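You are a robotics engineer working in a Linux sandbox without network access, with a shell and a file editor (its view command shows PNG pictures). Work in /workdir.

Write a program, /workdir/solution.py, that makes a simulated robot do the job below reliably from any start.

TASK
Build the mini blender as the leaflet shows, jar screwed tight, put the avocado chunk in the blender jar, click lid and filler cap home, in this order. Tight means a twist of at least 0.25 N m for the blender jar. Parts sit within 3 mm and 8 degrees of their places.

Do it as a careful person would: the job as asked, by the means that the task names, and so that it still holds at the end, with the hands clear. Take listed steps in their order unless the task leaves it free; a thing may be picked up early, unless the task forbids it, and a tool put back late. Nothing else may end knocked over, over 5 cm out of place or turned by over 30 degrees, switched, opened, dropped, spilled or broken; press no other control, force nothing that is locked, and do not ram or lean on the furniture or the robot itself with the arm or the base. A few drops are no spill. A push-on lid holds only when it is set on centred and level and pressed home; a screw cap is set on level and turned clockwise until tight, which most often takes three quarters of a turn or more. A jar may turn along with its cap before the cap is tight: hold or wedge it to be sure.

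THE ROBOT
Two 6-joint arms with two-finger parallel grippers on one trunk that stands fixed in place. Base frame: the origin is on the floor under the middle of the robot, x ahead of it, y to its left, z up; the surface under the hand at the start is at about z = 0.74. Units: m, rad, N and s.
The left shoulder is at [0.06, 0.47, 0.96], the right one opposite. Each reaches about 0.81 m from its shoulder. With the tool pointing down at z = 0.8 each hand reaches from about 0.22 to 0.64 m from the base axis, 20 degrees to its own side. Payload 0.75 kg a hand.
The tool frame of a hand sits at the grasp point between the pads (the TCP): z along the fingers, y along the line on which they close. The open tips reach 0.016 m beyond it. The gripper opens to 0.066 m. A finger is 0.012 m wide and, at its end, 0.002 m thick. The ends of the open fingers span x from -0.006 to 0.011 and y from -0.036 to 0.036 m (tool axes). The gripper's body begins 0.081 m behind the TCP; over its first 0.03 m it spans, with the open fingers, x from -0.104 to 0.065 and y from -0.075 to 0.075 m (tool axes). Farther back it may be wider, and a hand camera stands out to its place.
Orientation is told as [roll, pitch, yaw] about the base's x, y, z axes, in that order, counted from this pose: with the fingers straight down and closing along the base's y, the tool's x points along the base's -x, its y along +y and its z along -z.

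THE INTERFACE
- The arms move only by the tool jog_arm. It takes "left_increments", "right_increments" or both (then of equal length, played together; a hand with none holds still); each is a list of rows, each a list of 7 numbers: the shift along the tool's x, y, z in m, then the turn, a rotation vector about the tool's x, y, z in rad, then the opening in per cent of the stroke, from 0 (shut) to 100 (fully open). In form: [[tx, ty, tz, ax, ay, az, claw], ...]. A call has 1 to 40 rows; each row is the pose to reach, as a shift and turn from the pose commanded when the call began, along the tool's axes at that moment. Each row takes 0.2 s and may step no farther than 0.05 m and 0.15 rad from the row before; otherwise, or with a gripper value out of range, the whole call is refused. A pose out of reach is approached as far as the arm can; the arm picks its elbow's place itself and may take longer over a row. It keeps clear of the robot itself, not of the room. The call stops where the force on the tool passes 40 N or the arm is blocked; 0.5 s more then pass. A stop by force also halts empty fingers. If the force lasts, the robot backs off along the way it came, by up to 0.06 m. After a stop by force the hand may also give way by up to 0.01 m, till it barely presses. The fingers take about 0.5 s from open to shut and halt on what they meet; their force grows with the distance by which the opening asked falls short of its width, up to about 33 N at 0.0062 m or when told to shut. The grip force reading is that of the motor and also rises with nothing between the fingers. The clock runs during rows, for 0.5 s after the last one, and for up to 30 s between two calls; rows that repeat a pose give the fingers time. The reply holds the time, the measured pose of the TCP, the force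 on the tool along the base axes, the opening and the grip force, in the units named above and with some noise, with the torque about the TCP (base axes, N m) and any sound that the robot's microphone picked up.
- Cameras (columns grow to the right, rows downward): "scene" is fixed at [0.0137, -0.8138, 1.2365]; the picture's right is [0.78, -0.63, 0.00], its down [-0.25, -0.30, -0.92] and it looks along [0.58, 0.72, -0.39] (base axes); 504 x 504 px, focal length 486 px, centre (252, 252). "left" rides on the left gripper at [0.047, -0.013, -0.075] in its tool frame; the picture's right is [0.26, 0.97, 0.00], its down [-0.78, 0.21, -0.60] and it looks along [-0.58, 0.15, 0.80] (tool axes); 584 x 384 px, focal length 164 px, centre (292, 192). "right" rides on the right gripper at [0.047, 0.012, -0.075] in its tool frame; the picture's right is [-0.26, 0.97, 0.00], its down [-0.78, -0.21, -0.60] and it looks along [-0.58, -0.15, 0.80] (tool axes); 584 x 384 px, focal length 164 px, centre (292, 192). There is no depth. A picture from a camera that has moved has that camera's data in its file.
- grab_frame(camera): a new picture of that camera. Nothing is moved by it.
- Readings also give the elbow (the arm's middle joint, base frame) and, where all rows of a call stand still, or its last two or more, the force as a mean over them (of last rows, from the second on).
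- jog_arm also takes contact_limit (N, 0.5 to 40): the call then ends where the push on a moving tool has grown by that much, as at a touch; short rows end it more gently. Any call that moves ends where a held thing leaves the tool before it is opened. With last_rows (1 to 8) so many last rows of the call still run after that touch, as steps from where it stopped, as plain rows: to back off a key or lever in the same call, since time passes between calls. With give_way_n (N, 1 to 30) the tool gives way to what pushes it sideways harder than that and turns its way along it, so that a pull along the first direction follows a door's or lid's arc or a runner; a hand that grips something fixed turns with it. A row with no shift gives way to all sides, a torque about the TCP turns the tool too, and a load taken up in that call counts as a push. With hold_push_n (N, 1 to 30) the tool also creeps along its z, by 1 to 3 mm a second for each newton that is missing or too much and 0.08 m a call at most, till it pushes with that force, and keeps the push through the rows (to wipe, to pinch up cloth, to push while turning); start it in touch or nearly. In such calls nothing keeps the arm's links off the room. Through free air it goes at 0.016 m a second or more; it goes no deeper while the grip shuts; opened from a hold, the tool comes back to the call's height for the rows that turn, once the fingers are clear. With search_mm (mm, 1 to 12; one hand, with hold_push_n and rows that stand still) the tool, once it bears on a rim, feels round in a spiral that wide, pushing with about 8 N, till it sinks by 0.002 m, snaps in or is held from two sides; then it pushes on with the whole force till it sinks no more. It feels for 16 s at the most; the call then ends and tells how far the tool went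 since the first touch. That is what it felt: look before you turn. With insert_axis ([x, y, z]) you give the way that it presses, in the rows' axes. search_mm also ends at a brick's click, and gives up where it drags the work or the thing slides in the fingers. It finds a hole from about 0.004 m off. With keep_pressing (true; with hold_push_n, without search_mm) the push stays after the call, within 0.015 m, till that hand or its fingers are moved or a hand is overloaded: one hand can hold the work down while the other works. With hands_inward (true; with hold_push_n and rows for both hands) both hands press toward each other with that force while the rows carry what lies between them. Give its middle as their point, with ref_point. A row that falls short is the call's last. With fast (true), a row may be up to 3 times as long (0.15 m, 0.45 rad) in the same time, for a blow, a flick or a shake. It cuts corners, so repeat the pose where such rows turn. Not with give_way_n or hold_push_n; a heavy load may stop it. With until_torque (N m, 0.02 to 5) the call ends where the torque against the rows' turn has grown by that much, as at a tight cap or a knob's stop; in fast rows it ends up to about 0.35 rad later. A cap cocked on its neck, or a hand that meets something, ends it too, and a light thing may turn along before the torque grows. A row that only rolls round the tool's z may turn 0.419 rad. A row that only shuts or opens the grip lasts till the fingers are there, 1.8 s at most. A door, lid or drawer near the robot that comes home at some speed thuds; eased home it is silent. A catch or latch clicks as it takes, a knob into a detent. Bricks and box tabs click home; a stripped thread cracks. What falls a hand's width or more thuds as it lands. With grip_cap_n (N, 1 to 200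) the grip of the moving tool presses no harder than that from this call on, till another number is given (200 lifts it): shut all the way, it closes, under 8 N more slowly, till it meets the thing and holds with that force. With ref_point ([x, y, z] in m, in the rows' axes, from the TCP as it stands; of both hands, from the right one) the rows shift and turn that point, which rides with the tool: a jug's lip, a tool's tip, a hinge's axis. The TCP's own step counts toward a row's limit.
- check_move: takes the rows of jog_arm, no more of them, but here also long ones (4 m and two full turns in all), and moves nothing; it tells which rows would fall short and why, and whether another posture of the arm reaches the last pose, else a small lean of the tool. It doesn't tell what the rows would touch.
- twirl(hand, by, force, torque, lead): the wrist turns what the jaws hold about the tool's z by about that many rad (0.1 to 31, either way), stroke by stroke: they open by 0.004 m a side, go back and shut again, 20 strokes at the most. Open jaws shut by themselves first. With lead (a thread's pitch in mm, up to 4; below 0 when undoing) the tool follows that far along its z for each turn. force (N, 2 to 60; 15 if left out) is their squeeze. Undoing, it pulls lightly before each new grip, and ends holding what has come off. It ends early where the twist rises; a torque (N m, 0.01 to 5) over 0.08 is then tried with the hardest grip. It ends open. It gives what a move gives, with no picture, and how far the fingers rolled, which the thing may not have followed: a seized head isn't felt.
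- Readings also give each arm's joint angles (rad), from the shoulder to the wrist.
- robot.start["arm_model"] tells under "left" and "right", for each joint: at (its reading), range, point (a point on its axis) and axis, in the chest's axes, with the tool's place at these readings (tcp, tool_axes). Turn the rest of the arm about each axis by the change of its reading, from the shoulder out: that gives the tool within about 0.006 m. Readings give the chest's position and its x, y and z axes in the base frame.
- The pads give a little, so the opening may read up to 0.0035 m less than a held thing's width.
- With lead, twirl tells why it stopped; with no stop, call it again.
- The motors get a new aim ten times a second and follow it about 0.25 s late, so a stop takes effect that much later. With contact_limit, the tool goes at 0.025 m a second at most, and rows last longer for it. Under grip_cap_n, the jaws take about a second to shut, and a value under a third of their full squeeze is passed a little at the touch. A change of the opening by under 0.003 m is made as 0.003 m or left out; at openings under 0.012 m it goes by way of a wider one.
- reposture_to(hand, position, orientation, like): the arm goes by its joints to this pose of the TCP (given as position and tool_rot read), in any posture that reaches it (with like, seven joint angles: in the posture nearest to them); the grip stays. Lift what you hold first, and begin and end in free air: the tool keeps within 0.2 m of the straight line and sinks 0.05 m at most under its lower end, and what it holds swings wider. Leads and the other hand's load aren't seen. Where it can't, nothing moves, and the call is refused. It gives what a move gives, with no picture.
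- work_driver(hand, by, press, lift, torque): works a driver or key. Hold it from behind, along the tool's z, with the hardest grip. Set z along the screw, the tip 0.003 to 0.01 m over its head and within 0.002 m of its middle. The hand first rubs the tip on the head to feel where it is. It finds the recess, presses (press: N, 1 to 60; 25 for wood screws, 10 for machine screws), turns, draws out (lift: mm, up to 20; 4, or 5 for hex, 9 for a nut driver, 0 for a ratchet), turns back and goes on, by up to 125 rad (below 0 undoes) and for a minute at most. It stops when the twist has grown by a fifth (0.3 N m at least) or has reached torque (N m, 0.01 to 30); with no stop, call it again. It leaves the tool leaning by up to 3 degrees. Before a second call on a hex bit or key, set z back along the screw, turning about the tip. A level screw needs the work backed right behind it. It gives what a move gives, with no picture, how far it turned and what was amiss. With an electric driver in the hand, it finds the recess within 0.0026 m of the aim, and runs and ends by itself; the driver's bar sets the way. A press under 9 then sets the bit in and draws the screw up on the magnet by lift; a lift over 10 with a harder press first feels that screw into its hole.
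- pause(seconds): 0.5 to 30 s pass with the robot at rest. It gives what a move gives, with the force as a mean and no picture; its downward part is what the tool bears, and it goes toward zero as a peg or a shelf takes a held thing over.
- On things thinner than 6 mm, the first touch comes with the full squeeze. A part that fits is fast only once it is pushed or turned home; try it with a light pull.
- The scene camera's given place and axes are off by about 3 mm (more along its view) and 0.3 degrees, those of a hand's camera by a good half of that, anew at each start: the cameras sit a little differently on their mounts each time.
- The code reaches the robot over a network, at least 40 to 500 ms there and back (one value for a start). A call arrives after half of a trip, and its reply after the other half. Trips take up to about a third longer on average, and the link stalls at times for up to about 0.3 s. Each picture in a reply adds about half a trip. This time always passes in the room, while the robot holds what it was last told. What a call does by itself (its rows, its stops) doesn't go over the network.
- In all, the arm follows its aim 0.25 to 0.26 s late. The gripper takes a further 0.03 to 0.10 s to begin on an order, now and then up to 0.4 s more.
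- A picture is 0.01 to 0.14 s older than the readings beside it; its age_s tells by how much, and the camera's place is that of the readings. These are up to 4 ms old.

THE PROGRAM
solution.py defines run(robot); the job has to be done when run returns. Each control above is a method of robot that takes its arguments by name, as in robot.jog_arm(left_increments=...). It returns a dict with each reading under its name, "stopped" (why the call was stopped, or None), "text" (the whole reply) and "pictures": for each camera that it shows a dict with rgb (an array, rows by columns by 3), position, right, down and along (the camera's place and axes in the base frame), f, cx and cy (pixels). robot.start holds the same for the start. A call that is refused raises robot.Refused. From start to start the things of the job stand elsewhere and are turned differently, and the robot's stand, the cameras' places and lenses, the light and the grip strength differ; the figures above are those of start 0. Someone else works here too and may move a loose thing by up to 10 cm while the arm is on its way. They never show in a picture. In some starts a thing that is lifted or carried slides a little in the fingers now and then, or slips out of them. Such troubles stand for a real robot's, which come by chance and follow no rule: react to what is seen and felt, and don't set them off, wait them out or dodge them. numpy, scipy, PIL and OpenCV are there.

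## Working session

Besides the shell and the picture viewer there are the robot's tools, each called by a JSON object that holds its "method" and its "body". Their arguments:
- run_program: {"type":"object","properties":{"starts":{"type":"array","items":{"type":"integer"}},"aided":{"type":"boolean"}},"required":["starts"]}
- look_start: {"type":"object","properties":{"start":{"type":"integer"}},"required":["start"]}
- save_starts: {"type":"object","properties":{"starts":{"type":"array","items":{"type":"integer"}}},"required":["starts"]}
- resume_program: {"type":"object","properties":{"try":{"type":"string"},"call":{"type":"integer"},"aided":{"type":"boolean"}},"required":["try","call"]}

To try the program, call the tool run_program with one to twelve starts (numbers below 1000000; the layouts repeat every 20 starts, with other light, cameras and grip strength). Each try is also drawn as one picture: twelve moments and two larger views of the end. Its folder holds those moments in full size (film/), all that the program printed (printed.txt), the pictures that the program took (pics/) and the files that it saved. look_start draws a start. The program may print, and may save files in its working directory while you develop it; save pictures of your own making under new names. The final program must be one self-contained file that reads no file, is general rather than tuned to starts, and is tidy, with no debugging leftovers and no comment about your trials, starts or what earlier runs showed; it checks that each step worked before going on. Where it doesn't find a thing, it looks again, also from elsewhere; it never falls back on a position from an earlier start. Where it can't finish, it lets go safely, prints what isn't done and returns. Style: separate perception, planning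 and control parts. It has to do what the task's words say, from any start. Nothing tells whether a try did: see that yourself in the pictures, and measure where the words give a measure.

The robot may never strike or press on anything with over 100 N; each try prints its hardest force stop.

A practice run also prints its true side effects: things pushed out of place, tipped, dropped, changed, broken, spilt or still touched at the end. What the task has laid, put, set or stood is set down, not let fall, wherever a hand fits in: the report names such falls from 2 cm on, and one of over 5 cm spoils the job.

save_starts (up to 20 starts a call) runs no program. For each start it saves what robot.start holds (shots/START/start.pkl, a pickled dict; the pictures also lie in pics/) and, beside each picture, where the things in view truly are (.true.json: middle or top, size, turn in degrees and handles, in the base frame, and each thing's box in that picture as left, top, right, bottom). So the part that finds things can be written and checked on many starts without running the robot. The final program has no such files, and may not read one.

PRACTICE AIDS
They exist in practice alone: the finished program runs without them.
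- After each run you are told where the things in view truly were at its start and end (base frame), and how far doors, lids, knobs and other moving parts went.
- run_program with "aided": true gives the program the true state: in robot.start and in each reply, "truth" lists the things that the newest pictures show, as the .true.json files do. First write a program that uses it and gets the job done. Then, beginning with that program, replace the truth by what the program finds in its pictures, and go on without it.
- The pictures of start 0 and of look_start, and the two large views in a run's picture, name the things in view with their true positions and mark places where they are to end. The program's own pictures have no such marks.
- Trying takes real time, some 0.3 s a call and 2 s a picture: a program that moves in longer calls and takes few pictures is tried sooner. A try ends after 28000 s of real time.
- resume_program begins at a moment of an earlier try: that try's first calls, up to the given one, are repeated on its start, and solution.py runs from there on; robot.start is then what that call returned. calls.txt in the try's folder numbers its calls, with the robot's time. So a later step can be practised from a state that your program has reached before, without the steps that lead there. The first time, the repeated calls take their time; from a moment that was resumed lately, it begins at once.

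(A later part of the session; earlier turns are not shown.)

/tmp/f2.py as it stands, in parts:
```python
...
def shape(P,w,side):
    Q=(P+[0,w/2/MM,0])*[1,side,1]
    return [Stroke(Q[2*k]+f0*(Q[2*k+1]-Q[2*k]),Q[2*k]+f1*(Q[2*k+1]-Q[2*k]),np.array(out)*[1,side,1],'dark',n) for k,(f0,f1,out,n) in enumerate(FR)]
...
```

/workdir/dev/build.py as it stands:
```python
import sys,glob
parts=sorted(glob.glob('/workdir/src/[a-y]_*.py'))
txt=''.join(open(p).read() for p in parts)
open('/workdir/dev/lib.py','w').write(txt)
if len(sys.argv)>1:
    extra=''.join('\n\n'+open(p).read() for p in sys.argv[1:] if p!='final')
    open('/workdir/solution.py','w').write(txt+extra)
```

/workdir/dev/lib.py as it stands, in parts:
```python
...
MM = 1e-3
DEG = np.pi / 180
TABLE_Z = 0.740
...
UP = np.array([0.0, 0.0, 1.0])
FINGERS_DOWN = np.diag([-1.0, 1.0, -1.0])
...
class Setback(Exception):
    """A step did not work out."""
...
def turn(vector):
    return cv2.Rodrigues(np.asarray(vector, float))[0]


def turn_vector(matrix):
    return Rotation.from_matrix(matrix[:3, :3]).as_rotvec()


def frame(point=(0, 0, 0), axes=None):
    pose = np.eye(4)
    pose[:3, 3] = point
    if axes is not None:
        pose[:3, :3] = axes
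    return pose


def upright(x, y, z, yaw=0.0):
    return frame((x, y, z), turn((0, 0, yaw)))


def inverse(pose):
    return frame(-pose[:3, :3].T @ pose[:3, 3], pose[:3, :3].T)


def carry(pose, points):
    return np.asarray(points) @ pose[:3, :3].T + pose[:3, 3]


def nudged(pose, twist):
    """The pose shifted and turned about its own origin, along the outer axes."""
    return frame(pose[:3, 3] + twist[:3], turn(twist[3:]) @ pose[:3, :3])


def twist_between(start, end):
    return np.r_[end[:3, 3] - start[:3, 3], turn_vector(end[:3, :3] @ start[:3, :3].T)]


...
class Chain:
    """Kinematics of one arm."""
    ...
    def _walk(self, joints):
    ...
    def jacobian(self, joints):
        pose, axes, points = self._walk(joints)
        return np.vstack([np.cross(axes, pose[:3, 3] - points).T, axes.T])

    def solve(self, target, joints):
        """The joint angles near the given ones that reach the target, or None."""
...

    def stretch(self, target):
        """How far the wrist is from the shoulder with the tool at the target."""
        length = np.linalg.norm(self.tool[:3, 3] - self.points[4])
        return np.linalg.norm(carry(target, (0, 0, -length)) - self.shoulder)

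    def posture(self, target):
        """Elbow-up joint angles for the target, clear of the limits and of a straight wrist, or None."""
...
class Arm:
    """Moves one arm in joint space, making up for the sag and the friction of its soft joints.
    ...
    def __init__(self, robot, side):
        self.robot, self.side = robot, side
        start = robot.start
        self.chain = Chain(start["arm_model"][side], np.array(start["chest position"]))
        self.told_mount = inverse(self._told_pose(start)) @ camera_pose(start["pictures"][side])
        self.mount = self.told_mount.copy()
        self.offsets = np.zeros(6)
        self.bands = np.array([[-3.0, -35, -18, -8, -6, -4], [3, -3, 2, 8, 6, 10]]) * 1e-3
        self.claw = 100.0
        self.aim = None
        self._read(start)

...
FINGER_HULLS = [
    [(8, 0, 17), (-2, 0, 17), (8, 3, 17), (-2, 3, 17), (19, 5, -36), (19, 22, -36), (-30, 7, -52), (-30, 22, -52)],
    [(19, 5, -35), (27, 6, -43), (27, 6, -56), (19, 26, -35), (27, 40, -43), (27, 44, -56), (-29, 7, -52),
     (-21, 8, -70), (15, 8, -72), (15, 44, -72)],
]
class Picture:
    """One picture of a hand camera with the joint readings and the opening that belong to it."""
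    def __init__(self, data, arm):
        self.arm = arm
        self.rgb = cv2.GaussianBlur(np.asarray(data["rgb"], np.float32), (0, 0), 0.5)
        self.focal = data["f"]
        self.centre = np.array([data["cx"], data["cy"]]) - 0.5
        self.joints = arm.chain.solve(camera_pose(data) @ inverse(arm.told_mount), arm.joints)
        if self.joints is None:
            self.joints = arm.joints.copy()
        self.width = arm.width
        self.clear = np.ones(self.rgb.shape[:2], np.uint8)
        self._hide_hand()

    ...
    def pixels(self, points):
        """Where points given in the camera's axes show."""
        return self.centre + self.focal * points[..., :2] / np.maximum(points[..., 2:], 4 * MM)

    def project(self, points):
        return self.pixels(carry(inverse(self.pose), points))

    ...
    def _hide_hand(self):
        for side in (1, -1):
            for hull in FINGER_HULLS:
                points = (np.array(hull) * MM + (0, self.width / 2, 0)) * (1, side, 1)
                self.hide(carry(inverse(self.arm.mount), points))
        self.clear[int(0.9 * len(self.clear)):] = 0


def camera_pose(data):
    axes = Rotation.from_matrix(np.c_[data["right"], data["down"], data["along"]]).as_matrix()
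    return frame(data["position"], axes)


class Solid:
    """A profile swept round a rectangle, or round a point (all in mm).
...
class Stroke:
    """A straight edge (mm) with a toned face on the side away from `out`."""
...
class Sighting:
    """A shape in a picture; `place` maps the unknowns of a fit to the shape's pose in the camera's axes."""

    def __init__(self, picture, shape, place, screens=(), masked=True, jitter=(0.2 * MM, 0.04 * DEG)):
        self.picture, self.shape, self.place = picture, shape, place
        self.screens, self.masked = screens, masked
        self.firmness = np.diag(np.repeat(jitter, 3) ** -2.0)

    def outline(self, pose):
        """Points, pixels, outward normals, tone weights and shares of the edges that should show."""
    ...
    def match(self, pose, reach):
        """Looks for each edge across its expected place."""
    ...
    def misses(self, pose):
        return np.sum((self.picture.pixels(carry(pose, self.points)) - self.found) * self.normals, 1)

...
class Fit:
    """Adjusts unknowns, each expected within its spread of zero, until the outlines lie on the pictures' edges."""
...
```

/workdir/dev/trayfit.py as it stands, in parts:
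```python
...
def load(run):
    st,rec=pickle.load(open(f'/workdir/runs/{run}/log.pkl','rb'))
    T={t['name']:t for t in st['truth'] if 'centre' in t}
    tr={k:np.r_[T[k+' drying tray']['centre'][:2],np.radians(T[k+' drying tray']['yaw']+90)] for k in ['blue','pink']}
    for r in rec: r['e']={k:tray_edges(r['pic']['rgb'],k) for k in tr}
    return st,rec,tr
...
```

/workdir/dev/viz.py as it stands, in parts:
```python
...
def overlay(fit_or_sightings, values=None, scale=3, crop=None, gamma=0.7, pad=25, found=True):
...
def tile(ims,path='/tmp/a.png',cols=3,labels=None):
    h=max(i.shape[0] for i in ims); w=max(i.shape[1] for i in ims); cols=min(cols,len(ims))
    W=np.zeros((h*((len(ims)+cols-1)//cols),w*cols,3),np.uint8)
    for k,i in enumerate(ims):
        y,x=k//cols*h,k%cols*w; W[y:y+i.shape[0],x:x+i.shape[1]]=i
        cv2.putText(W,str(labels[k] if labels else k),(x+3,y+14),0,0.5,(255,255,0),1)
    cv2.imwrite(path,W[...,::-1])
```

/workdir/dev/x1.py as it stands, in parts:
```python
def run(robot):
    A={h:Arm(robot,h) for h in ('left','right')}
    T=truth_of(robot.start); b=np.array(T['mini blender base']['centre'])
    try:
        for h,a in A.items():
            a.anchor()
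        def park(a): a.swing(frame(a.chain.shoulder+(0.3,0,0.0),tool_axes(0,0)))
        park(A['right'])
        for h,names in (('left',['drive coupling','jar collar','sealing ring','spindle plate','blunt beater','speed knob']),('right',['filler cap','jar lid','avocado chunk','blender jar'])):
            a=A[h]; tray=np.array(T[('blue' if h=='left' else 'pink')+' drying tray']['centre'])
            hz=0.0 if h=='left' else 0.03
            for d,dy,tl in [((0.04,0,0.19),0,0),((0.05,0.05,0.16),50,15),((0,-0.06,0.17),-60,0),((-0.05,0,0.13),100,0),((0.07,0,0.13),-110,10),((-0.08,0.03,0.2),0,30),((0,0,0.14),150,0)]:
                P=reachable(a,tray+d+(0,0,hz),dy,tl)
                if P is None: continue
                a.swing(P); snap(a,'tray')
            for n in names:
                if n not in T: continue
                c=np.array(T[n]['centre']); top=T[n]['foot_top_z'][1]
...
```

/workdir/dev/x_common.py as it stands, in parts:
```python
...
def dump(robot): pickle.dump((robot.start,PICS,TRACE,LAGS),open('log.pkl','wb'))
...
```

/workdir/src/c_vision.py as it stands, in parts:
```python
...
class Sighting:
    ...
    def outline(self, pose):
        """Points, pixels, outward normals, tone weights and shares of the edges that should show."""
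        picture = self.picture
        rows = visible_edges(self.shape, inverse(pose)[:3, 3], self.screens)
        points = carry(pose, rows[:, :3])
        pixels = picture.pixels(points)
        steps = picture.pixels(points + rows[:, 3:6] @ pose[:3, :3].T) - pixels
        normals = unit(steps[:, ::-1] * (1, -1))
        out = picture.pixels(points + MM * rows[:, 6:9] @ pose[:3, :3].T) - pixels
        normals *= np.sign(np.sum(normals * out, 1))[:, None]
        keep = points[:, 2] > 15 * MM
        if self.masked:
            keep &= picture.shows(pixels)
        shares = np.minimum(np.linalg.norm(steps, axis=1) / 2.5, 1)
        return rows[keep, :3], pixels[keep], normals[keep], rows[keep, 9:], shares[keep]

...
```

```bash
cd /workdir; cat > /tmp/s.py <<'E'
import sys; sys.path.insert(0,'/workdir/dev')
from lib import *
import pickle
np.set_printoptions(precision=1,suppress=True,linewidth=220,formatter={'float':lambda v:'%6.1f'%v})
class R: pass
for s in (0,5,14):
  r=R(); r.start,P,T,L=pickle.load(open(f'runs/010_start{s}/log.pkl','rb'))
  for h in ('left','right'):
    a=Arm(r,h); rows=[]
    Th=[t for t in T if t[0]==h]
    for p,t in zip(Th,Th[1:]):
        pose,ax,pt=a.chain._walk(t[2]); dq=t[2]-p[2]
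        com=[(pt[1]+pt[2])/2,(pt[2]+pt[4])/2,carry(pose,(0,0,-0.11))]; m=[0.8,0.9,0.9]
        g=[sum(mi*ax[j]@np.cross(c-pt[j],[0,0,-9.81]) for mi,c in list(zip(m,com))[[0,0,1,2,2,2][j]:]) for j in range(6)]
        rows.append(np.r_[dq,t[1]-t[2],g])
    rows=np.array(rows); out=[]
    for j in range(6):
        for lo,hi in ((0.003,0.012),(0.03,9)):
            m=(np.abs(rows[:,j])>lo)&(np.abs(rows[:,j])<hi); sg=np.sign(rows[m,j]); y=1000*rows[m,6+j]; g=rows[m,12+j]
            X=np.c_[np.ones(m.sum()),sg] if j not in(1,2) else np.c_[g,sg*np.abs(g)]
            c=np.linalg.lstsq(X,y,rcond=None)[0]; out.append('%5.2f %4.2f (%.1f)'%(c[0],c[1],np.std(y-X@c)))
    print(s,h[0],'small',' | '.join(out[::2]),'g',rows[:,13].mean().round(1),rows[:,14].mean().round(1)); print('    big  ',' | '.join(out[1::2]))
E
python3 /tmp/s.py
```

```text
0 l small -0.87 0.29 (2.0) | -2.11 1.20 (8.2) | -2.59 1.61 (5.1) | -0.78 0.00 (2.8) |  1.29 0.96 (3.7) |  0.70 0.26 (3.8) g 8.3 3.5
    big   -0.12 1.89 (1.4) | -2.55 1.85 (2.7) | -2.08 1.97 (4.6) |  0.00 0.00 (nan) | -0.90 2.83 (5.0) |  0.47 2.66 (3.2)
0 r small  1.03 0.06 (0.9) | -2.57 1.29 (5.8) | -2.27 1.33 (3.2) |  0.27 0.10 (2.9) |  0.77 1.21 (3.1) |  0.63 -0.30 (4.7) g 7.0 3.3
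    big   -0.25 1.91 (1.7) | -2.64 1.95 (2.4) | -2.09 1.56 (4.7) |  0.00 0.00 (nan) | -0.08 1.74 (3.0) |  0.20 2.78 (4.0)
5 l small  0.79 0.94 (2.4) | -2.49 1.19 (7.0) | -2.58 1.28 (5.1) |  1.39 -0.11 (3.1) | -0.03 1.24 (3.4) |  0.36 0.62 (4.9) g 6.8 3.1
    big    0.01 2.50 (1.8) | -2.40 1.82 (2.9) | -2.32 2.15 (5.2) |  0.00 0.00 (nan) | -0.04 2.43 (4.5) | -0.53 3.14 (3.8)
5 r small -1.03 0.47 (2.5) | -2.19 1.43 (3.7) | -3.19 1.23 (4.7) |  0.96 -0.22 (2.5) |  1.15 1.29 (4.1) |  0.19 0.04 (4.4) g 7.7 3.5
    big    0.83 1.88 (2.0) | -2.39 1.55 (3.0) | -2.45 1.59 (4.6) |  0.00 0.00 (nan) | -0.99 3.29 (4.4) |  0.94 2.14 (4.2)
14 l small  1.12 1.39 (1.6) | -1.90 0.74 (9.4) | -2.47 1.16 (3.5) | -0.24 0.56 (3.3) |  0.86 -0.09 (2.9) |  2.37 0.06 (4.1) g 7.4 3.2
    big    0.04 2.01 (1.0) | -2.37 1.85 (1.8) | -2.80 2.21 (4.8) |  0.00 0.00 (nan) |  1.73 2.80 (5.0) | -0.49 3.28 (3.7)
14 r small -0.86 2.80 (1.2) | -2.53 1.27 (5.3) | -1.49 0.86 (4.8) |  0.02 -1.21 (3.3) | -1.94 1.04 (3.2) | -0.43 -0.02 (5.3) g 8.3 3.6
    big   -0.72 3.34 (1.8) | -2.61 1.95 (3.0) | -1.68 2.05 (6.2) |  0.00 0.00 (nan) | -2.23 4.66 (5.8) | -0.05 2.70 (4.4)
numpy/_core/_methods.py:222: RuntimeWarning: Degrees of freedom <= 0 for slice
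  ret = _var(a, axis=axis, dtype=dtype, out=out, ddof=ddof,
numpy/_core/_methods.py:180: RuntimeWarning: invalid value encountered in divide
  arrmean = um.true_divide(arrmean, div, out=arrmean,
numpy/_core/_methods.py:214: RuntimeWarning: invalid value encountered in scalar divide
  ret = ret.dtype.type(ret / rcount)
```

```bash
cd /workdir/src; python3 - <<'E'
import re
s=open('a_geometry.py').read()
s=s.replace('''    def stretch(self, target):''','''    def blend(self, joints, pose, spreads=(0.6e-3, 0.25 * MM, 0.8e-3)):
        """A compromise of joint angles and a tool pose, given the spreads of angle, place and turn."""
        weights = 1 / np.repeat(spreads[1:], 3)
        slope = self.jacobian(joints) * weights[:, None]
        error = twist_between(self.pose(joints), pose) * weights
        return joints + np.linalg.solve(slope.T @ slope + np.eye(6) / spreads[0] ** 2, slope.T @ error)

    def weight_torques(self, joints):
        """Roughly what the arm's weight asks of the shoulder and the elbow (N m), zero for the other joints."""
        pose, axes, points = self._walk(joints)
        centres = np.array([(points[1] + points[2]) / 2, (points[2] + points[4]) / 2, carry(pose, (0, 0, -0.11))])
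        weights = np.outer([8.0, 9.0, 9.0], -UP)
        torques = np.zeros(6)
        for k in (1, 2):
            torques[k] = axes[k] @ np.cross(centres[k - 1:] - points[k], weights[k - 1:]).sum(0)
        return torques

    def stretch(self, target):''')
open('a_geometry.py','w').write(s)
s=open('c_vision.py').read()
s=s.replace('''        self.joints = arm.chain.solve(camera_pose(data) @ inverse(arm.told_mount), arm.joints)
        if self.joints is None:
            self.joints = arm.joints.copy()
''','''        self.joints = arm.chain.blend(arm.joints, camera_pose(data) @ inverse(arm.told_mount))
''')
s=s.replace('''    [(8, 0, 17), (-2, 0, 17), (8, 3, 17), (-2, 3, 17), (19, 5, -36), (19, 22, -36), (-30, 7, -52), (-30, 22, -52)],
    [(19, 5, -35), (27, 6, -43), (27, 6, -56), (19, 26, -35), (27, 40, -43), (27, 44, -56), (-29, 7, -52),
     (-21, 8, -70), (15, 8, -72), (15, 44, -72)],''','''    [(7.7, 0, 16), (-1.8, 0, 16), (7.6, 2.1, 17), (-1.8, 2.1, 17), (18.5, 5, -35), (18.5, 24, -35), (-26, 7, -52),
     (-26, 22, -52)],
    [(18.5, 5, -35), (25, 6, -44), (25, 6, -56), (18.5, 26, -35), (25, 36, -44), (25, 40, -56), (-26, 7, -52),
     (-21, 8, -70), (15, 8, -72), (15, 44, -72)],''')
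s=s.replace("jitter=(0.2 * MM, 0.04 * DEG)","jitter=(0.25 * MM, 0.06 * DEG)")
open('c_vision.py','w').write(s)
E
cat > b_control.py <<'E'


# ======================================================================================
# Control
# ======================================================================================

STROKE = 0.066
JOINT_STIFFNESS = np.array([45.0, 280.0, 260.0, 15.0, 80.0, 10.0])  # N m per rad
SAG = 2.45e-3  # rad per N m of the arm's weight
FRICTION = 1.85e-3  # rad per N m of the arm's weight
PLAIN_FRICTION = np.array([2.0, 0.0, 0.0, 1.5, 2.5, 2.5]) * 1e-3  # rad
TRACE = []


class Arm:
    """Moves one arm in joint space, making up for the sag and the friction of its soft joints.

    A joint stays put while its aim lies within a dead band below its angle, so it is aimed at that end of the
    band in whose direction it has to go, and at the middle when it has to stay.
    """

    def __init__(self, robot, side):
        self.robot, self.side = robot, side
        start = robot.start
        self.chain = Chain(start["arm_model"][side], np.array(start["chest position"]))
        self._read(start)
        self.told_mount = inverse(self.chain.pose(self.joints)) @ camera_pose(start["pictures"][side])
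        self.mount = self.told_mount.copy()
        self.offsets = np.zeros(6)
        self.trim = np.zeros(6)
        self.claw = 100.0
        self.aim = None

    def _read(self, reply):
        axes = Rotation.from_euler("xyz", reply[self.side + "_tool_rot"]).as_matrix() @ FINGERS_DOWN
        angles = np.array(reply[self.side + "_joint angles"])[Chain.JOINTS]
        self.joints = self.chain.blend(angles, frame(reply[self.side + "_position"], axes))
        self.width = reply[self.side + "_gripper_width"]
        self.squeeze = reply[self.side + "_finger_force"]
        self.force = np.array(reply.get(self.side + "_mean force", reply[self.side + "_wrist_force"]))
        self.torque = np.array(reply[self.side + "_torque"])
        self.reply = reply

    @property
    def pose(self):
        return self.chain.pose(self.joints + self.offsets)

    def look(self):
        return Picture(self.robot.grab_frame(camera=self.side)["pictures"][self.side], self)

    def lead(self, joints, ways=0):
        """The aims for the joints to arrive at these angles going their ways (1, -1, or 0 to stay)."""
        torques = self.chain.weight_torques(joints)
        return joints - SAG * torques + self.trim + ways * (PLAIN_FRICTION + FRICTION * np.abs(torques))

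    def anchor(self):
        """Makes the commanded pose known without moving the hand."""
        self.aim = self.lead(self.joints)
        pose = self.chain.pose(self.aim)
        angles = Rotation.from_matrix(pose[:3, :3] @ FINGERS_DOWN).as_euler("xyz")
        self._read(self.robot.reposture_to(hand=self.side, position=pose[:3, 3].tolist(),
                                           orientation=angles.tolist(), like=np.insert(self.aim, 2, 0).tolist()))

    def play(self, aims, **options):
        """Sends joint aims as rows and tells whether they all ran."""
        rows, last = [], self.aim
        for aim in aims:
            step = twist_between(self.chain.pose(last), self.chain.pose(aim))
            parts = int(max(np.linalg.norm(step[:3]) / 0.045, np.linalg.norm(step[3:]) / 0.135)) + 1
            rows += [last + (aim - last) * (k + 1) / parts for k in range(parts)]
            last = aim
        for first in range(0, len(rows), 40):
            chunk, back = rows[first:first + 40], inverse(self.chain.pose(self.aim))
            steps = [back @ self.chain.pose(aim) for aim in chunk]
            increments = [[*map(float, step[:3, 3]), *map(float, turn_vector(step)), float(self.claw)]
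                          for step in steps]
            reply = self.robot.jog_arm(**{self.side + "_increments": increments}, **options)
            self._read(reply)
            self.aim = chunk[-1]
            TRACE.append((self.side, self.aim.copy(), self.joints.copy(), self.force, self.width, reply["stopped"]))
            if reply["stopped"]:
                print("stopped:", reply["stopped"])
                self.aim = self.lead(self.joints)
                return False
        return True

    def follow(self, path, free=True):
        """Leads the joint readings along a path; in free air, what they miss its end by trims later aims."""
        before, aims = self.joints, []
        for last, joints in zip([before, *path], path):
            step = joints - last
            ways = np.sign(step) * (np.abs(step) > 0.02 * np.abs(step).max())
            aims.append(self.lead(joints, ways))
        done = self.play(aims + aims[-1:])
        if done and free:
            self.trim += 0.2 * (ways != 0) * np.clip(path[-1] - self.joints, -4e-3, 4e-3)
        return done

    def settle(self, target, tolerance=0.7 * MM, tries=6):
        """Nudges the hand until it is read within the tolerance of the target."""
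        for _ in range(tries):
            error = twist_between(self.pose, target)
            if np.linalg.norm(error[:3]) < tolerance and np.linalg.norm(error[3:]) < 0.8 * DEG:
                return True
            now = self.joints + self.offsets
            step = self.chain.blend(now, target, (max(8e-3, 4 * np.linalg.norm(error)), 0.3 * MM, 6e-3)) - now
            ways = np.sign(step) * (np.abs(step) > 0.7e-3)
            goal = self.joints + step
            self.play([self.lead(goal, ways)] * 2)
            self.trim += 0.25 * (ways != 0) * np.clip(goal - self.joints, -4e-3, 4e-3)
        return False

    def _eased(self, target, pace, least=0):
        step = twist_between(self.pose, target)
        count = int(max(np.linalg.norm(step[:3]) / pace, np.linalg.norm(step[3:]) / (4 * pace), least)) + 2
        return (1 - np.cos(np.pi * np.arange(1, count + 1) / count)) / 2

    def move(self, target, pace=0.02, free=True):
        """Goes to the target along a straight line, by about `pace` for each row."""
        start, joints, path = self.pose, self.joints + self.offsets, []
        step = twist_between(start, target)
        for share in self._eased(target, pace):
            joints = self.chain.solve(nudged(start, share * step), joints)
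            if joints is None:
                raise Setback("a pose is out of reach")
            path.append(joints - self.offsets)
        return self.follow(path, free)

    def swing(self, target, pace=0.022):
        """Goes to the target with all joints turning in step."""
        goal = self.chain.posture(target)
        if goal is None:
            raise Setback("a pose is out of reach")
        step = goal - self.offsets - self.joints
        shares = self._eased(target, pace, np.abs(step).max() / (4 * pace))
        return self.follow([self.joints + share * step for share in shares])

    def rest(self, rows=2, **options):
        """Lets every joint stand free in the middle of its dead band."""
        return self.play([self.lead(self.joints)] * rows, **options)

    def set_fingers(self, width, squeeze=200):
        self.claw = float(np.clip(100 * width / STROKE, 0, 100))
        self.rest(6 if squeeze < 200 else 3, grip_cap_n=squeeze)

    def bear(self, joints, force, twist=(0, 0, 0)):
        """The aims that make the hand, held up at these readings, exert a force and a twist."""
        torques = self.chain.jacobian(joints + self.offsets).T @ np.r_[force, twist]
        ways = np.sign(torques) * (np.abs(torques) > 0.3) * np.array([0, 1, 1, 0, 0, 0])
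        return self.lead(joints, ways) + torques / JOINT_STIFFNESS
E
cat > d_models.py <<'E'


# ======================================================================================
# Perception: what the things look like (mm; each stands on the origin of its own frame)
# ======================================================================================

def finger_strokes(width):
    """The straight stretches of the fingers' outline, in the tool's axes."""
    edges = [((8.5, 3.85, 13.1), (16.9, 20.6, -27.4), (1, 1, 0), 30),
             ((-3.33, 0.65, 11.0), (-22.4, 5.85, -42.2), (-1, -1, 0), 40),
             ((5.3, 0.22, 15.9), (0.6, 0.14, 15.7), (0, -1, 1), 4)]
    shift = np.array([0, width / 2 / MM, 0])
    return [Stroke((start + shift) * side, (end + shift) * side, out * side, "dark", count)
            for side in np.array([(1, 1, 1), (1, -1, 1)]) for start, end, out, count in edges]


def tray_shape(tone, hx=115, hy=135, r=15, top=10, foot=3, low=1):
    return [Solid([(r - foot, low, tone), (r, top, tone), (r - 3, top, None), (0, low, None)], half=(hx - r, hy - r),
                  spacing=4, opaque=False)]
E
cat > ../dev/gfit.py <<'E'
import sys; sys.path.insert(0,'/workdir/dev')
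from lib import *; from viz import *
import pickle
np.set_printoptions(precision=2,suppress=True,linewidth=220)
class R: pass
def load(run):
    r=R(); r.start,P,*_=pickle.load(open(f'/workdir/runs/{run}/log.pkl','rb'))
    A={h:Arm(r,h) for h in ('left','right')}; pics=[]
    for h,a in A.items():
        p=Picture(r.start['pictures'][h],a); p.tag='start'; p.data=(r.start['pictures'][h],r.start); p.truth={t['name']:t for t in r.start.get('truth',[]) if 'centre' in t}; pics.append(p)
    for tag,h,d,rep,tr in P:
        A[h]._read(rep); p=Picture(d,A[h]); p.tag=tag; p.truth=tr; p.data=(d,rep); pics.append(p)
    return r,A,pics
def remask(pics):
    for p in pics: p.clear[:]=1; p._hide_hand()
def shapefit(groups,make,g0,sd,iters=4,reaches=(3,2,1.5),verbose=True):
    """groups: list of (function(shapes)->sightings, spreads); make(g)->shapes. Returns geometry, fits."""
    g=np.array(g0,float); sd=np.array(sd,float); n=len(g)
    for it in range(iters):
        H=np.diag(1/sd**2); b=(g-g0)/sd**2; fits=[]; med=[]
        sh=make(g); alt=[make(g+0.2*np.eye(n)[k]) for k in range(n)]
        for mk,spreads in groups:
            ss=mk(sh); f=Fit(ss,spreads,reaches if it else (6,4)+tuple(reaches)); fits.append(f); spreads=np.array(spreads,float); m=len(spreads)
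            sa=[mk(a) for a in alt]; A=np.zeros((n+m,n+m)); c=np.zeros(n+m); A[n:,n:]=np.eye(m); c[n:]=f.values/spreads
            for i,s in enumerate(ss):
                T=s.place(f.values); s.match(T,reaches[-1])
                if len(s.points)<3: continue
                r=s.misses(T); px=s.picture.pixels(carry(T,s.points)); J=np.zeros((len(r),n+m+6))
                for k in range(n):
                    if sa[k][i].shape is s.shape or isinstance(s.shape[0],Stroke) and len(s.shape)==6: continue
                    o=sa[k][i].outline(T)
                    if not len(o[1]): continue
                    d=np.linalg.norm(px[:,None]-o[1][None],axis=2)+5*(1-s.normals@o[2].T); j=d.argmin(1)
                    J[:,k]=np.where(d.min(1)<1.5,np.sum((o[1][j]-px)*s.normals,1)/0.2,0)
                for k in range(m): J[:,n+k]=(s.misses(s.place(f.values+1e-3*spreads*np.eye(m)[k]))-r)/1e-3
                js=np.diag(s.firmness)**-0.5
                for k in range(6): J[:,n+m+k]=(s.misses(nudged(T,1e-2*js*np.eye(6)[k]))-r)/1e-2
                w=s.shares*s.trust/(1+r**2)**2/0.36; M=J.T@(J*w[:,None]); v=J.T@(w*r); M[-6:,-6:]+=np.eye(6)
                K=M[:-6,-6:]@np.linalg.inv(M[-6:,-6:]); A+=M[:-6,:-6]-K@M[-6:,:-6]; c+=v[:-6]-K@v[-6:]; med+=list(np.abs(r[s.trust>0.3]))
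            K=A[:n,n:]@np.linalg.inv(A[n:,n:]); H+=A[:n,:n]-K@A[n:,:n]; b+=c[:n]-K@c[n:]
        g=g-np.linalg.solve(H,b)
        if verbose: print('med %.3f sup %.2f'%(np.median(med),np.mean([f.support for f in fits])),g,flush=True)
    if verbose: print('sd',np.sqrt(np.diag(np.linalg.inv(H))))
    return g,fits
def cal_group(A,pics,T,sel):
    arms=list(A.values()); tr=[upright(*T[k+' drying tray']['centre'][:2],TABLE_Z,(T[k+' drying tray']['yaw']+90)*DEG) for k in('blue','pink')]
    state=[(a.offsets.copy(),a.mount.copy()) for a in arms]
    def mount(x,i): return nudged(state[i][1],x[12*i+6:12*i+12])
    def cam(x,p):
        i=arms.index(p.arm); return p.arm.chain.pose(p.joints+state[i][0]+x[12*i:12*i+6])@mount(x,i)
    def tray(x,k): return nudged(tr[k],np.r_[x[24+3*k:26+3*k],0,0,0,x[26+3*k]])
    def mk(shapes):
        ss=[]
        for p in pics:
            if not sel(p): continue
            for k in range(2): ss.append(Sighting(p,shapes[k],lambda x,p=p,k=k:inverse(cam(x,p))@tray(x,k)))
        for i,a in enumerate(arms):
            for p in [p for p in pics if p.arm is a][:3]: ss.append(Sighting(p,finger_strokes(p.width),lambda x,i=i:inverse(mount(x,i)),masked=False,jitter=(0.1*MM,0.02*DEG)))
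        return ss
    def apply(x):
        for i,a in enumerate(arms): a.offsets=state[i][0]+x[12*i:12*i+6]; a.mount=mount(x,i)
        remask(pics)
    one=[.01,.01,.01,.04,.04,.06]+[2.5*MM]*3+[0.2*DEG]*3
    return mk,one*2+[.5*MM,.5*MM,.4*DEG]*2,apply
E
cd ..; python3 dev/build.py; cat > /tmp/g.py <<'E'
import sys; sys.path.insert(0,'/workdir/dev')
from gfit import *
import time
G=[];D=[]
for s in (0,5,14):
    r,A,pics=load(f'010_start{s}'); T={}
    for p in pics[::-1]: T.update(p.truth)
    sel=lambda p:p.tag in('tray','start','base')
    mk,sp,ap=cal_group(A,pics,T,sel); t=time.time()
    f=Fit(mk([tray_shape('blue'),tray_shape('pink')]),sp,(24,16,8,4,2)); ap(f.values); print(time.time()-t,f.support,[a.offsets/DEG for a in A.values()],f.values[6:9]/MM,f.values[18:21]/MM)
    mk,sp,ap=cal_group(A,pics,T,sel); G.append((mk,sp)); D.append((A,pics,ap))
g,fits=shapefit(G,lambda g:[tray_shape('blue',*g[:6]),tray_shape('pink',*g[6:])],[115,135,15,10,3,1]*2,[3,3,5,2,3,1]*2,iters=3)
for f,(A,pics,ap) in zip(fits,D): ap(f.values); print([a.offsets/DEG for a in A.values()],f.values[6:12]*1000,f.doubts[:12]*1000)
ims=overlay(fits[0],scale=1.5,crop=(0,0,584,384)); tile([ims[i] for i in(2,4,18,20)],cols=2)
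pickle.dump([{h:(a.offsets,a.mount) for h,a in A.items()} for A,_,_ in D],open('/tmp/cal010.pkl','wb'))
E
time python3 /tmp/g.py
```

```text
2.6705265045166016 0.27713735599798633 [array([-0.76, -1.51, -0.52,  1.33,  5.46,  2.35]), array([ 0.82,  1.74, -0.22, -0.92, -2.81,  0.73])] [0.7  2.7  0.06] [1.01 0.48 0.09]
2.6808133125305176 0.2480356013805831 [array([-0.84,  0.43,  1.34,  1.03,  0.19,  0.92]), array([-0.98,  1.07,  1.51,  2.  , -4.02, -0.87])] [ 0.67 -0.14 -0.94] [ 2.81  1.72 -0.35]
2.671165943145752 0.2716479571919457 [array([ 0.53,  1.33, -1.63,  1.11,  1.73,  0.89]), array([ 1.42,  1.21, -1.09,  0.02,  1.31,  4.15])] [0.8  1.47 1.61] [ 2.32 -1.71  0.26]
med 0.295 sup 0.30 [115.26 134.96  14.67  10.56   3.33   0.56 115.18 133.32  13.8   10.47   3.28  -0.06]
med 0.290 sup 0.29 [115.67 134.72  14.97  11.26   3.36   1.08 115.76 132.06  13.11  11.3    3.53  -0.66]
med 0.298 sup 0.30 [116.1  134.24  15.22  12.31   3.65   1.32 116.46 131.02  12.77  12.47   3.55  -0.66]
sd [0.18 0.3  0.58 0.48 0.38 0.73 0.22 0.3  0.62 0.52 0.26 0.53]
[array([-0.68, -1.86, -0.25,  1.22,  5.26,  2.53]), array([ 0.83,  1.32, -0.06, -1.18, -2.54,  0.76])] [-0.03 -0.02  0.11 -0.1   0.08 -0.27] [0.86 2.06 3.54 1.14 3.23 2.02 0.09 0.13 0.14 0.64 0.78 0.93]
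[array([-0.34,  0.27,  1.44,  0.6 ,  0.09,  1.01]), array([-0.88,  0.16,  2.56,  1.45, -4.27, -0.78])] [-0.22  0.11 -0.36  1.15  4.68  0.79] [1.26 1.67 2.51 1.29 1.99 1.96 0.09 0.12 0.14 0.54 0.83 0.91]
[array([ 1.11,  1.54, -2.35,  1.25,  2.99, -1.14]), array([ 1.4 ,  1.04, -1.64, -0.27,  2.52,  4.68])] [ 0.02 -0.11 -0.09 -1.75  0.77 -0.27] [1.   1.35 2.21 1.1  1.63 1.71 0.09 0.12 0.13 0.54 0.64 0.9 ]
real	0m37.915s
user	0m37.240s
sys	0m0.780s
```

View /tmp/a.png

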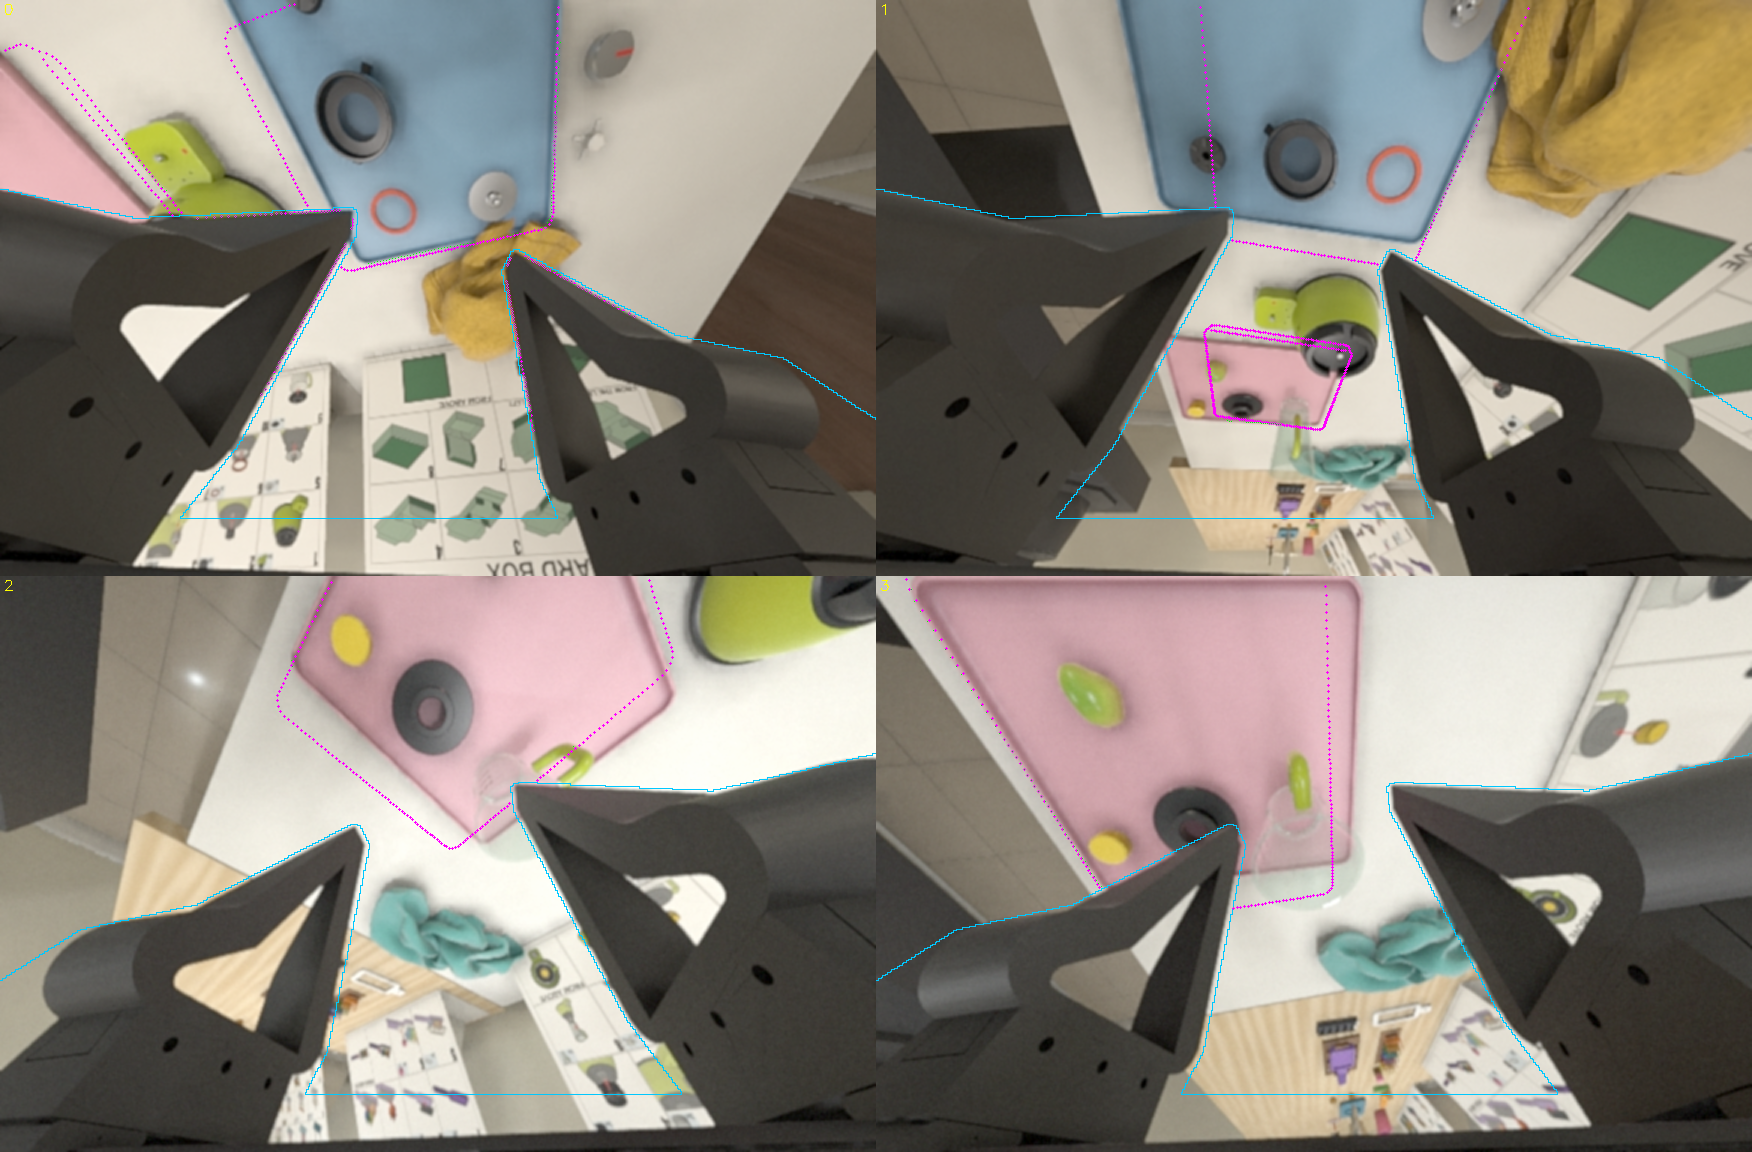

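```bash
cd /workdir; sed -i 's/hx=115, hy=135/hx=135, hy=115/' src/d_models.py; sed -i 's/keep = points\[:, 2\] > 15 \* MM/keep = (points[:, 2] > 15 * MM) \& (np.linalg.norm(points, axis=1) < 0.5)/' src/c_vision.py; sed -i 's/\[115,135,15/[135,115,15/' /tmp/g.py; python3 dev/build.py; time python3 /tmp/g.py
```

```text
2.888227939605713 0.8197106378664587 [array([ 0.6 ,  0.04,  0.26, -1.14, -0.96,  4.93]), array([ 0.41,  0.05,  0.1 , -1.6 ,  0.5 , -0.6 ])] [0.58 2.81 0.05] [0.95 0.59 0.3 ]
2.7287659645080566 0.8474433598156208 [array([-0.58, -0.39,  0.58,  1.89, -0.71, -2.78]), array([-0.11,  0.12, -0.29,  0.22,  0.93, -1.41])] [ 0.43 -0.34 -0.96] [ 2.94  1.22 -0.61]
2.690079927444458 0.7512963731284552 [array([-0.29,  0.08,  0.03,  0.13,  1.75, -1.87]), array([ 0.14,  0.55, -0.68, -1.  ,  2.14,  4.3 ])] [0.83 1.34 1.71] [ 2.47 -1.79  0.13]
med 0.279 sup 0.81 [135.   115.12  15.35  10.94   2.1    2.45 135.12 115.2   14.84   9.7    2.11   2.22]
med 0.263 sup 0.85 [134.9  115.04  15.15  11.32   1.62   2.99 135.17 115.26  14.83   9.59   1.74   2.59]
med 0.259 sup 0.85 [134.91 115.05  15.28  11.41   1.45   3.27 135.18 115.26  14.82   9.62   1.48   2.85]
sd [0.06 0.06 0.1  0.26 0.12 0.29 0.06 0.06 0.21 0.28 0.15 0.31]
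[array([ 0.64,  0.12, -0.06, -1.27, -0.63,  4.95]), array([ 0.32, -0.12,  0.34, -1.48,  0.33, -0.66])] [ 0.03  0.08 -0.08  0.33 -0.26  0.44] [0.5  0.78 1.45 0.61 1.16 1.13 0.08 0.11 0.12 0.4  0.43 0.87]
[array([-0.57, -0.3 ,  0.31,  1.8 , -0.48, -2.81]), array([-0.18, -0.1 ,  0.05,  0.28,  0.67, -1.42])] [ 0.05 -0.05 -0.14 -0.47 -0.47 -0.05] [0.57 0.72 1.13 0.54 0.85 1.22 0.08 0.11 0.13 0.35 0.39 0.88]
[array([-0.27,  0.18, -0.3 ,  0.09,  2.16, -1.87]), array([ 0.15,  0.32, -0.33, -0.94,  1.91,  4.31])] [ 0.   -0.    0.03  0.04 -0.26  0.06] [0.59 0.79 1.35 0.56 1.01 1.2  0.08 0.11 0.13 0.38 0.41 0.88]
real	0m37.592s
user	0m37.050s
sys	0m0.696s
```

View /tmp/a.png

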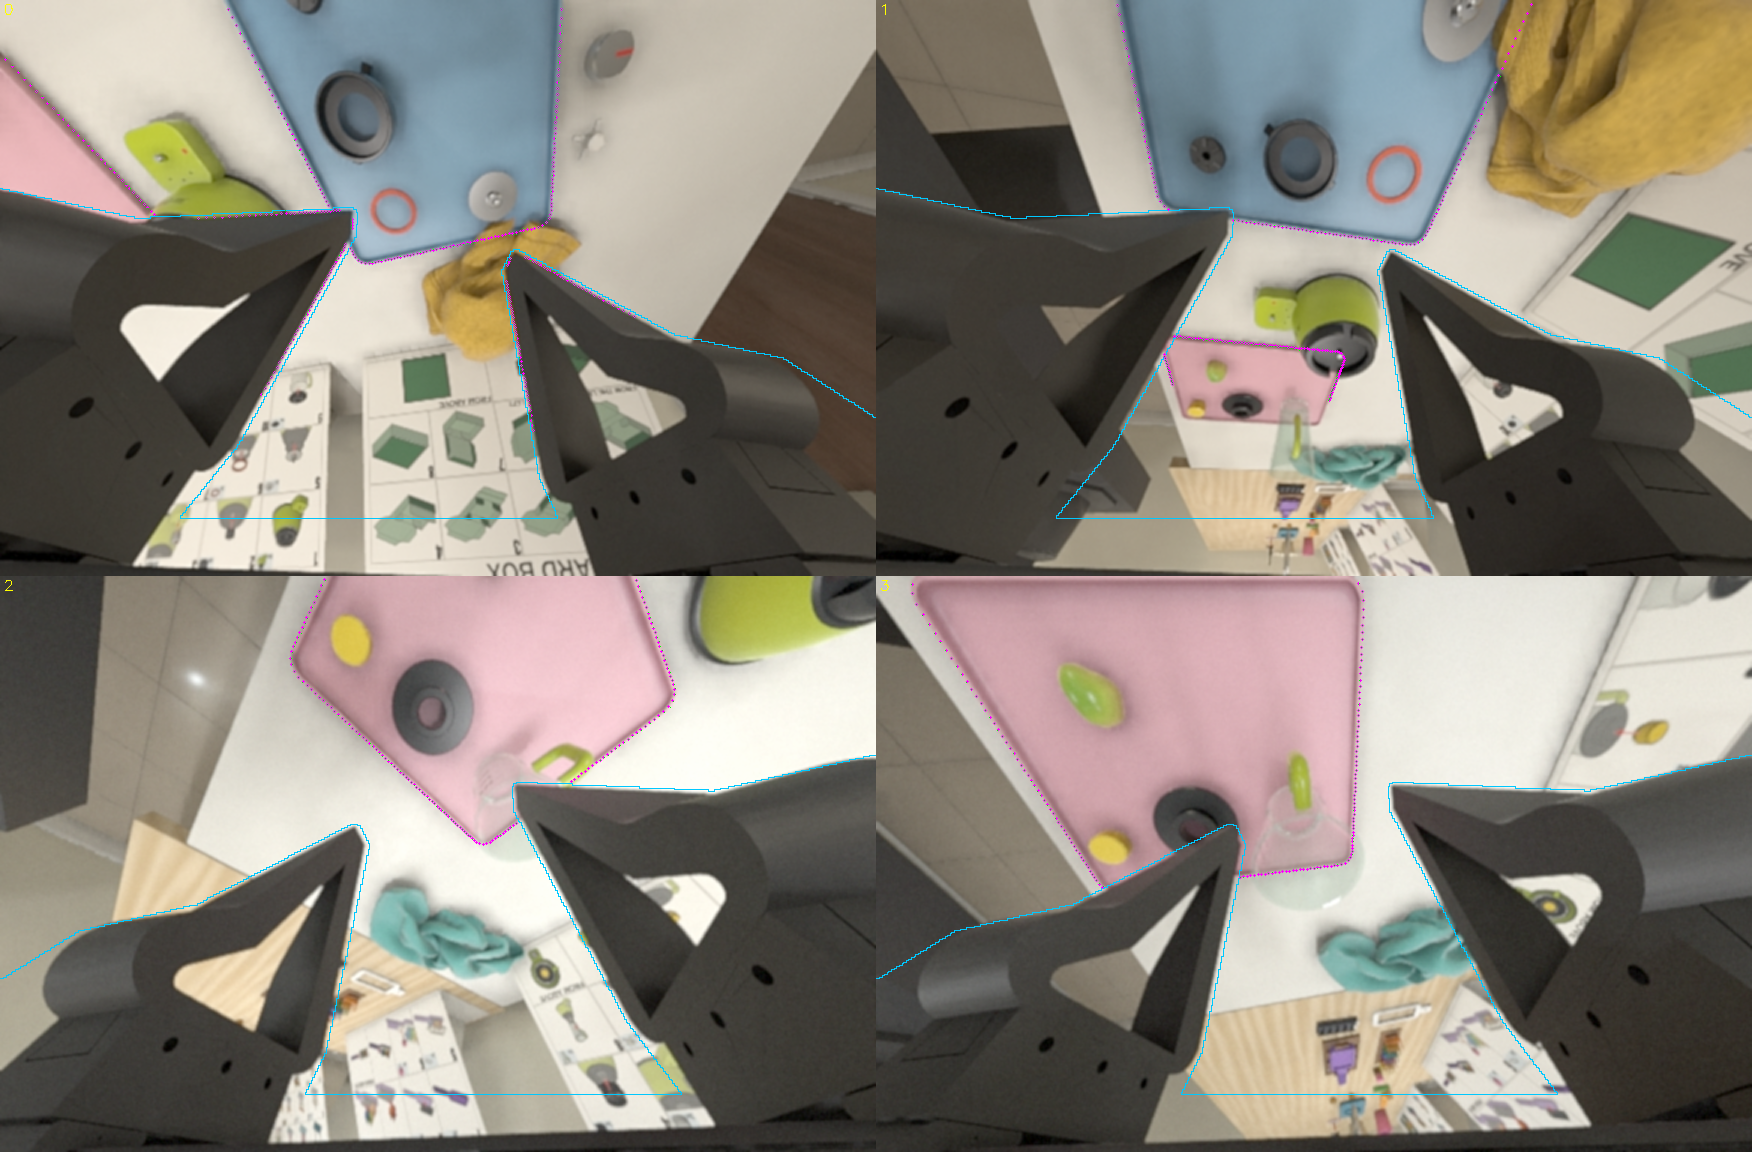

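```bash
cd /workdir; python3 - <<'E'
s=open('src/d_models.py').read()
s=s[:s.index('def tray_shape')]+'''def tray_shape(tone, rim):
    return [Solid([(13.5, 3, tone), (15, rim, tone), (12, rim, None), (0, 3, None)], half=(120, 100), spacing=4,
                  opaque=False)]


TRAYS = {"blue": tray_shape("blue", 11.7), "pink": tray_shape("pink", 9.7)}
'''
open('src/d_models.py','w').write(s)
E
python3 dev/build.py; cat >> dev/gfit.py <<'E'
def load010():
    cal=pickle.load(open('/workdir/dev/cal010.pkl','rb')); out=[]
    for s,c in zip((0,5,14),cal):
        r,A,pics=load(f'010_start{s}')
        for h,a in A.items(): a.offsets,a.mount=c[h]
        remask(pics); out.append(pics)
    return out
def zoom(p,pts,size=440,gamma=0.6,pad=6):
    px=p.project(pts); a=px.min(0)-pad; b=px.max(0)+pad; c=(a+b)/2; h=max(b-a)/2; k=size/2/h
    M=np.array([[k,0,size/2-k*c[0]],[0,k,size/2-k*c[1]]])
    return cv2.warpAffine((255*(p.rgb.clip(0,255)/255)**gamma).astype(np.uint8),M,(size,size),flags=cv2.INTER_CUBIC)
def box(t):
    return np.array(t['centre'])+np.array([(i,j,k) for i,j in((1,0),(-1,0),(0,1),(0,-1)) for k in(1,-1)])*np.r_[[max(t['size'][:2])]*2,t['size'][2]]/2
E
cp /tmp/cal010.pkl dev/; cat > /tmp/g.py <<'E'
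import sys; sys.path.insert(0,'/workdir/dev')
from gfit import *
D=load010()
ps=[p for p in D[1] if p.tag=='base']
tile([zoom(p,box(p.truth['mini blender base']),size=580) for p in ps][:9],cols=3)
ims=[]
for n in ['drive coupling','jar collar','spindle plate','blunt beater','speed knob']:
    ps=[p for p in D[1]+D[0] if p.tag==n and n in p.truth]
    ims+=[zoom(p,box(p.truth[n]),size=340) for p in ps[:5]]
tile(ims,'/tmp/b.png',cols=5)
E
python3 /tmp/g.py
```

```text
(no output)
```

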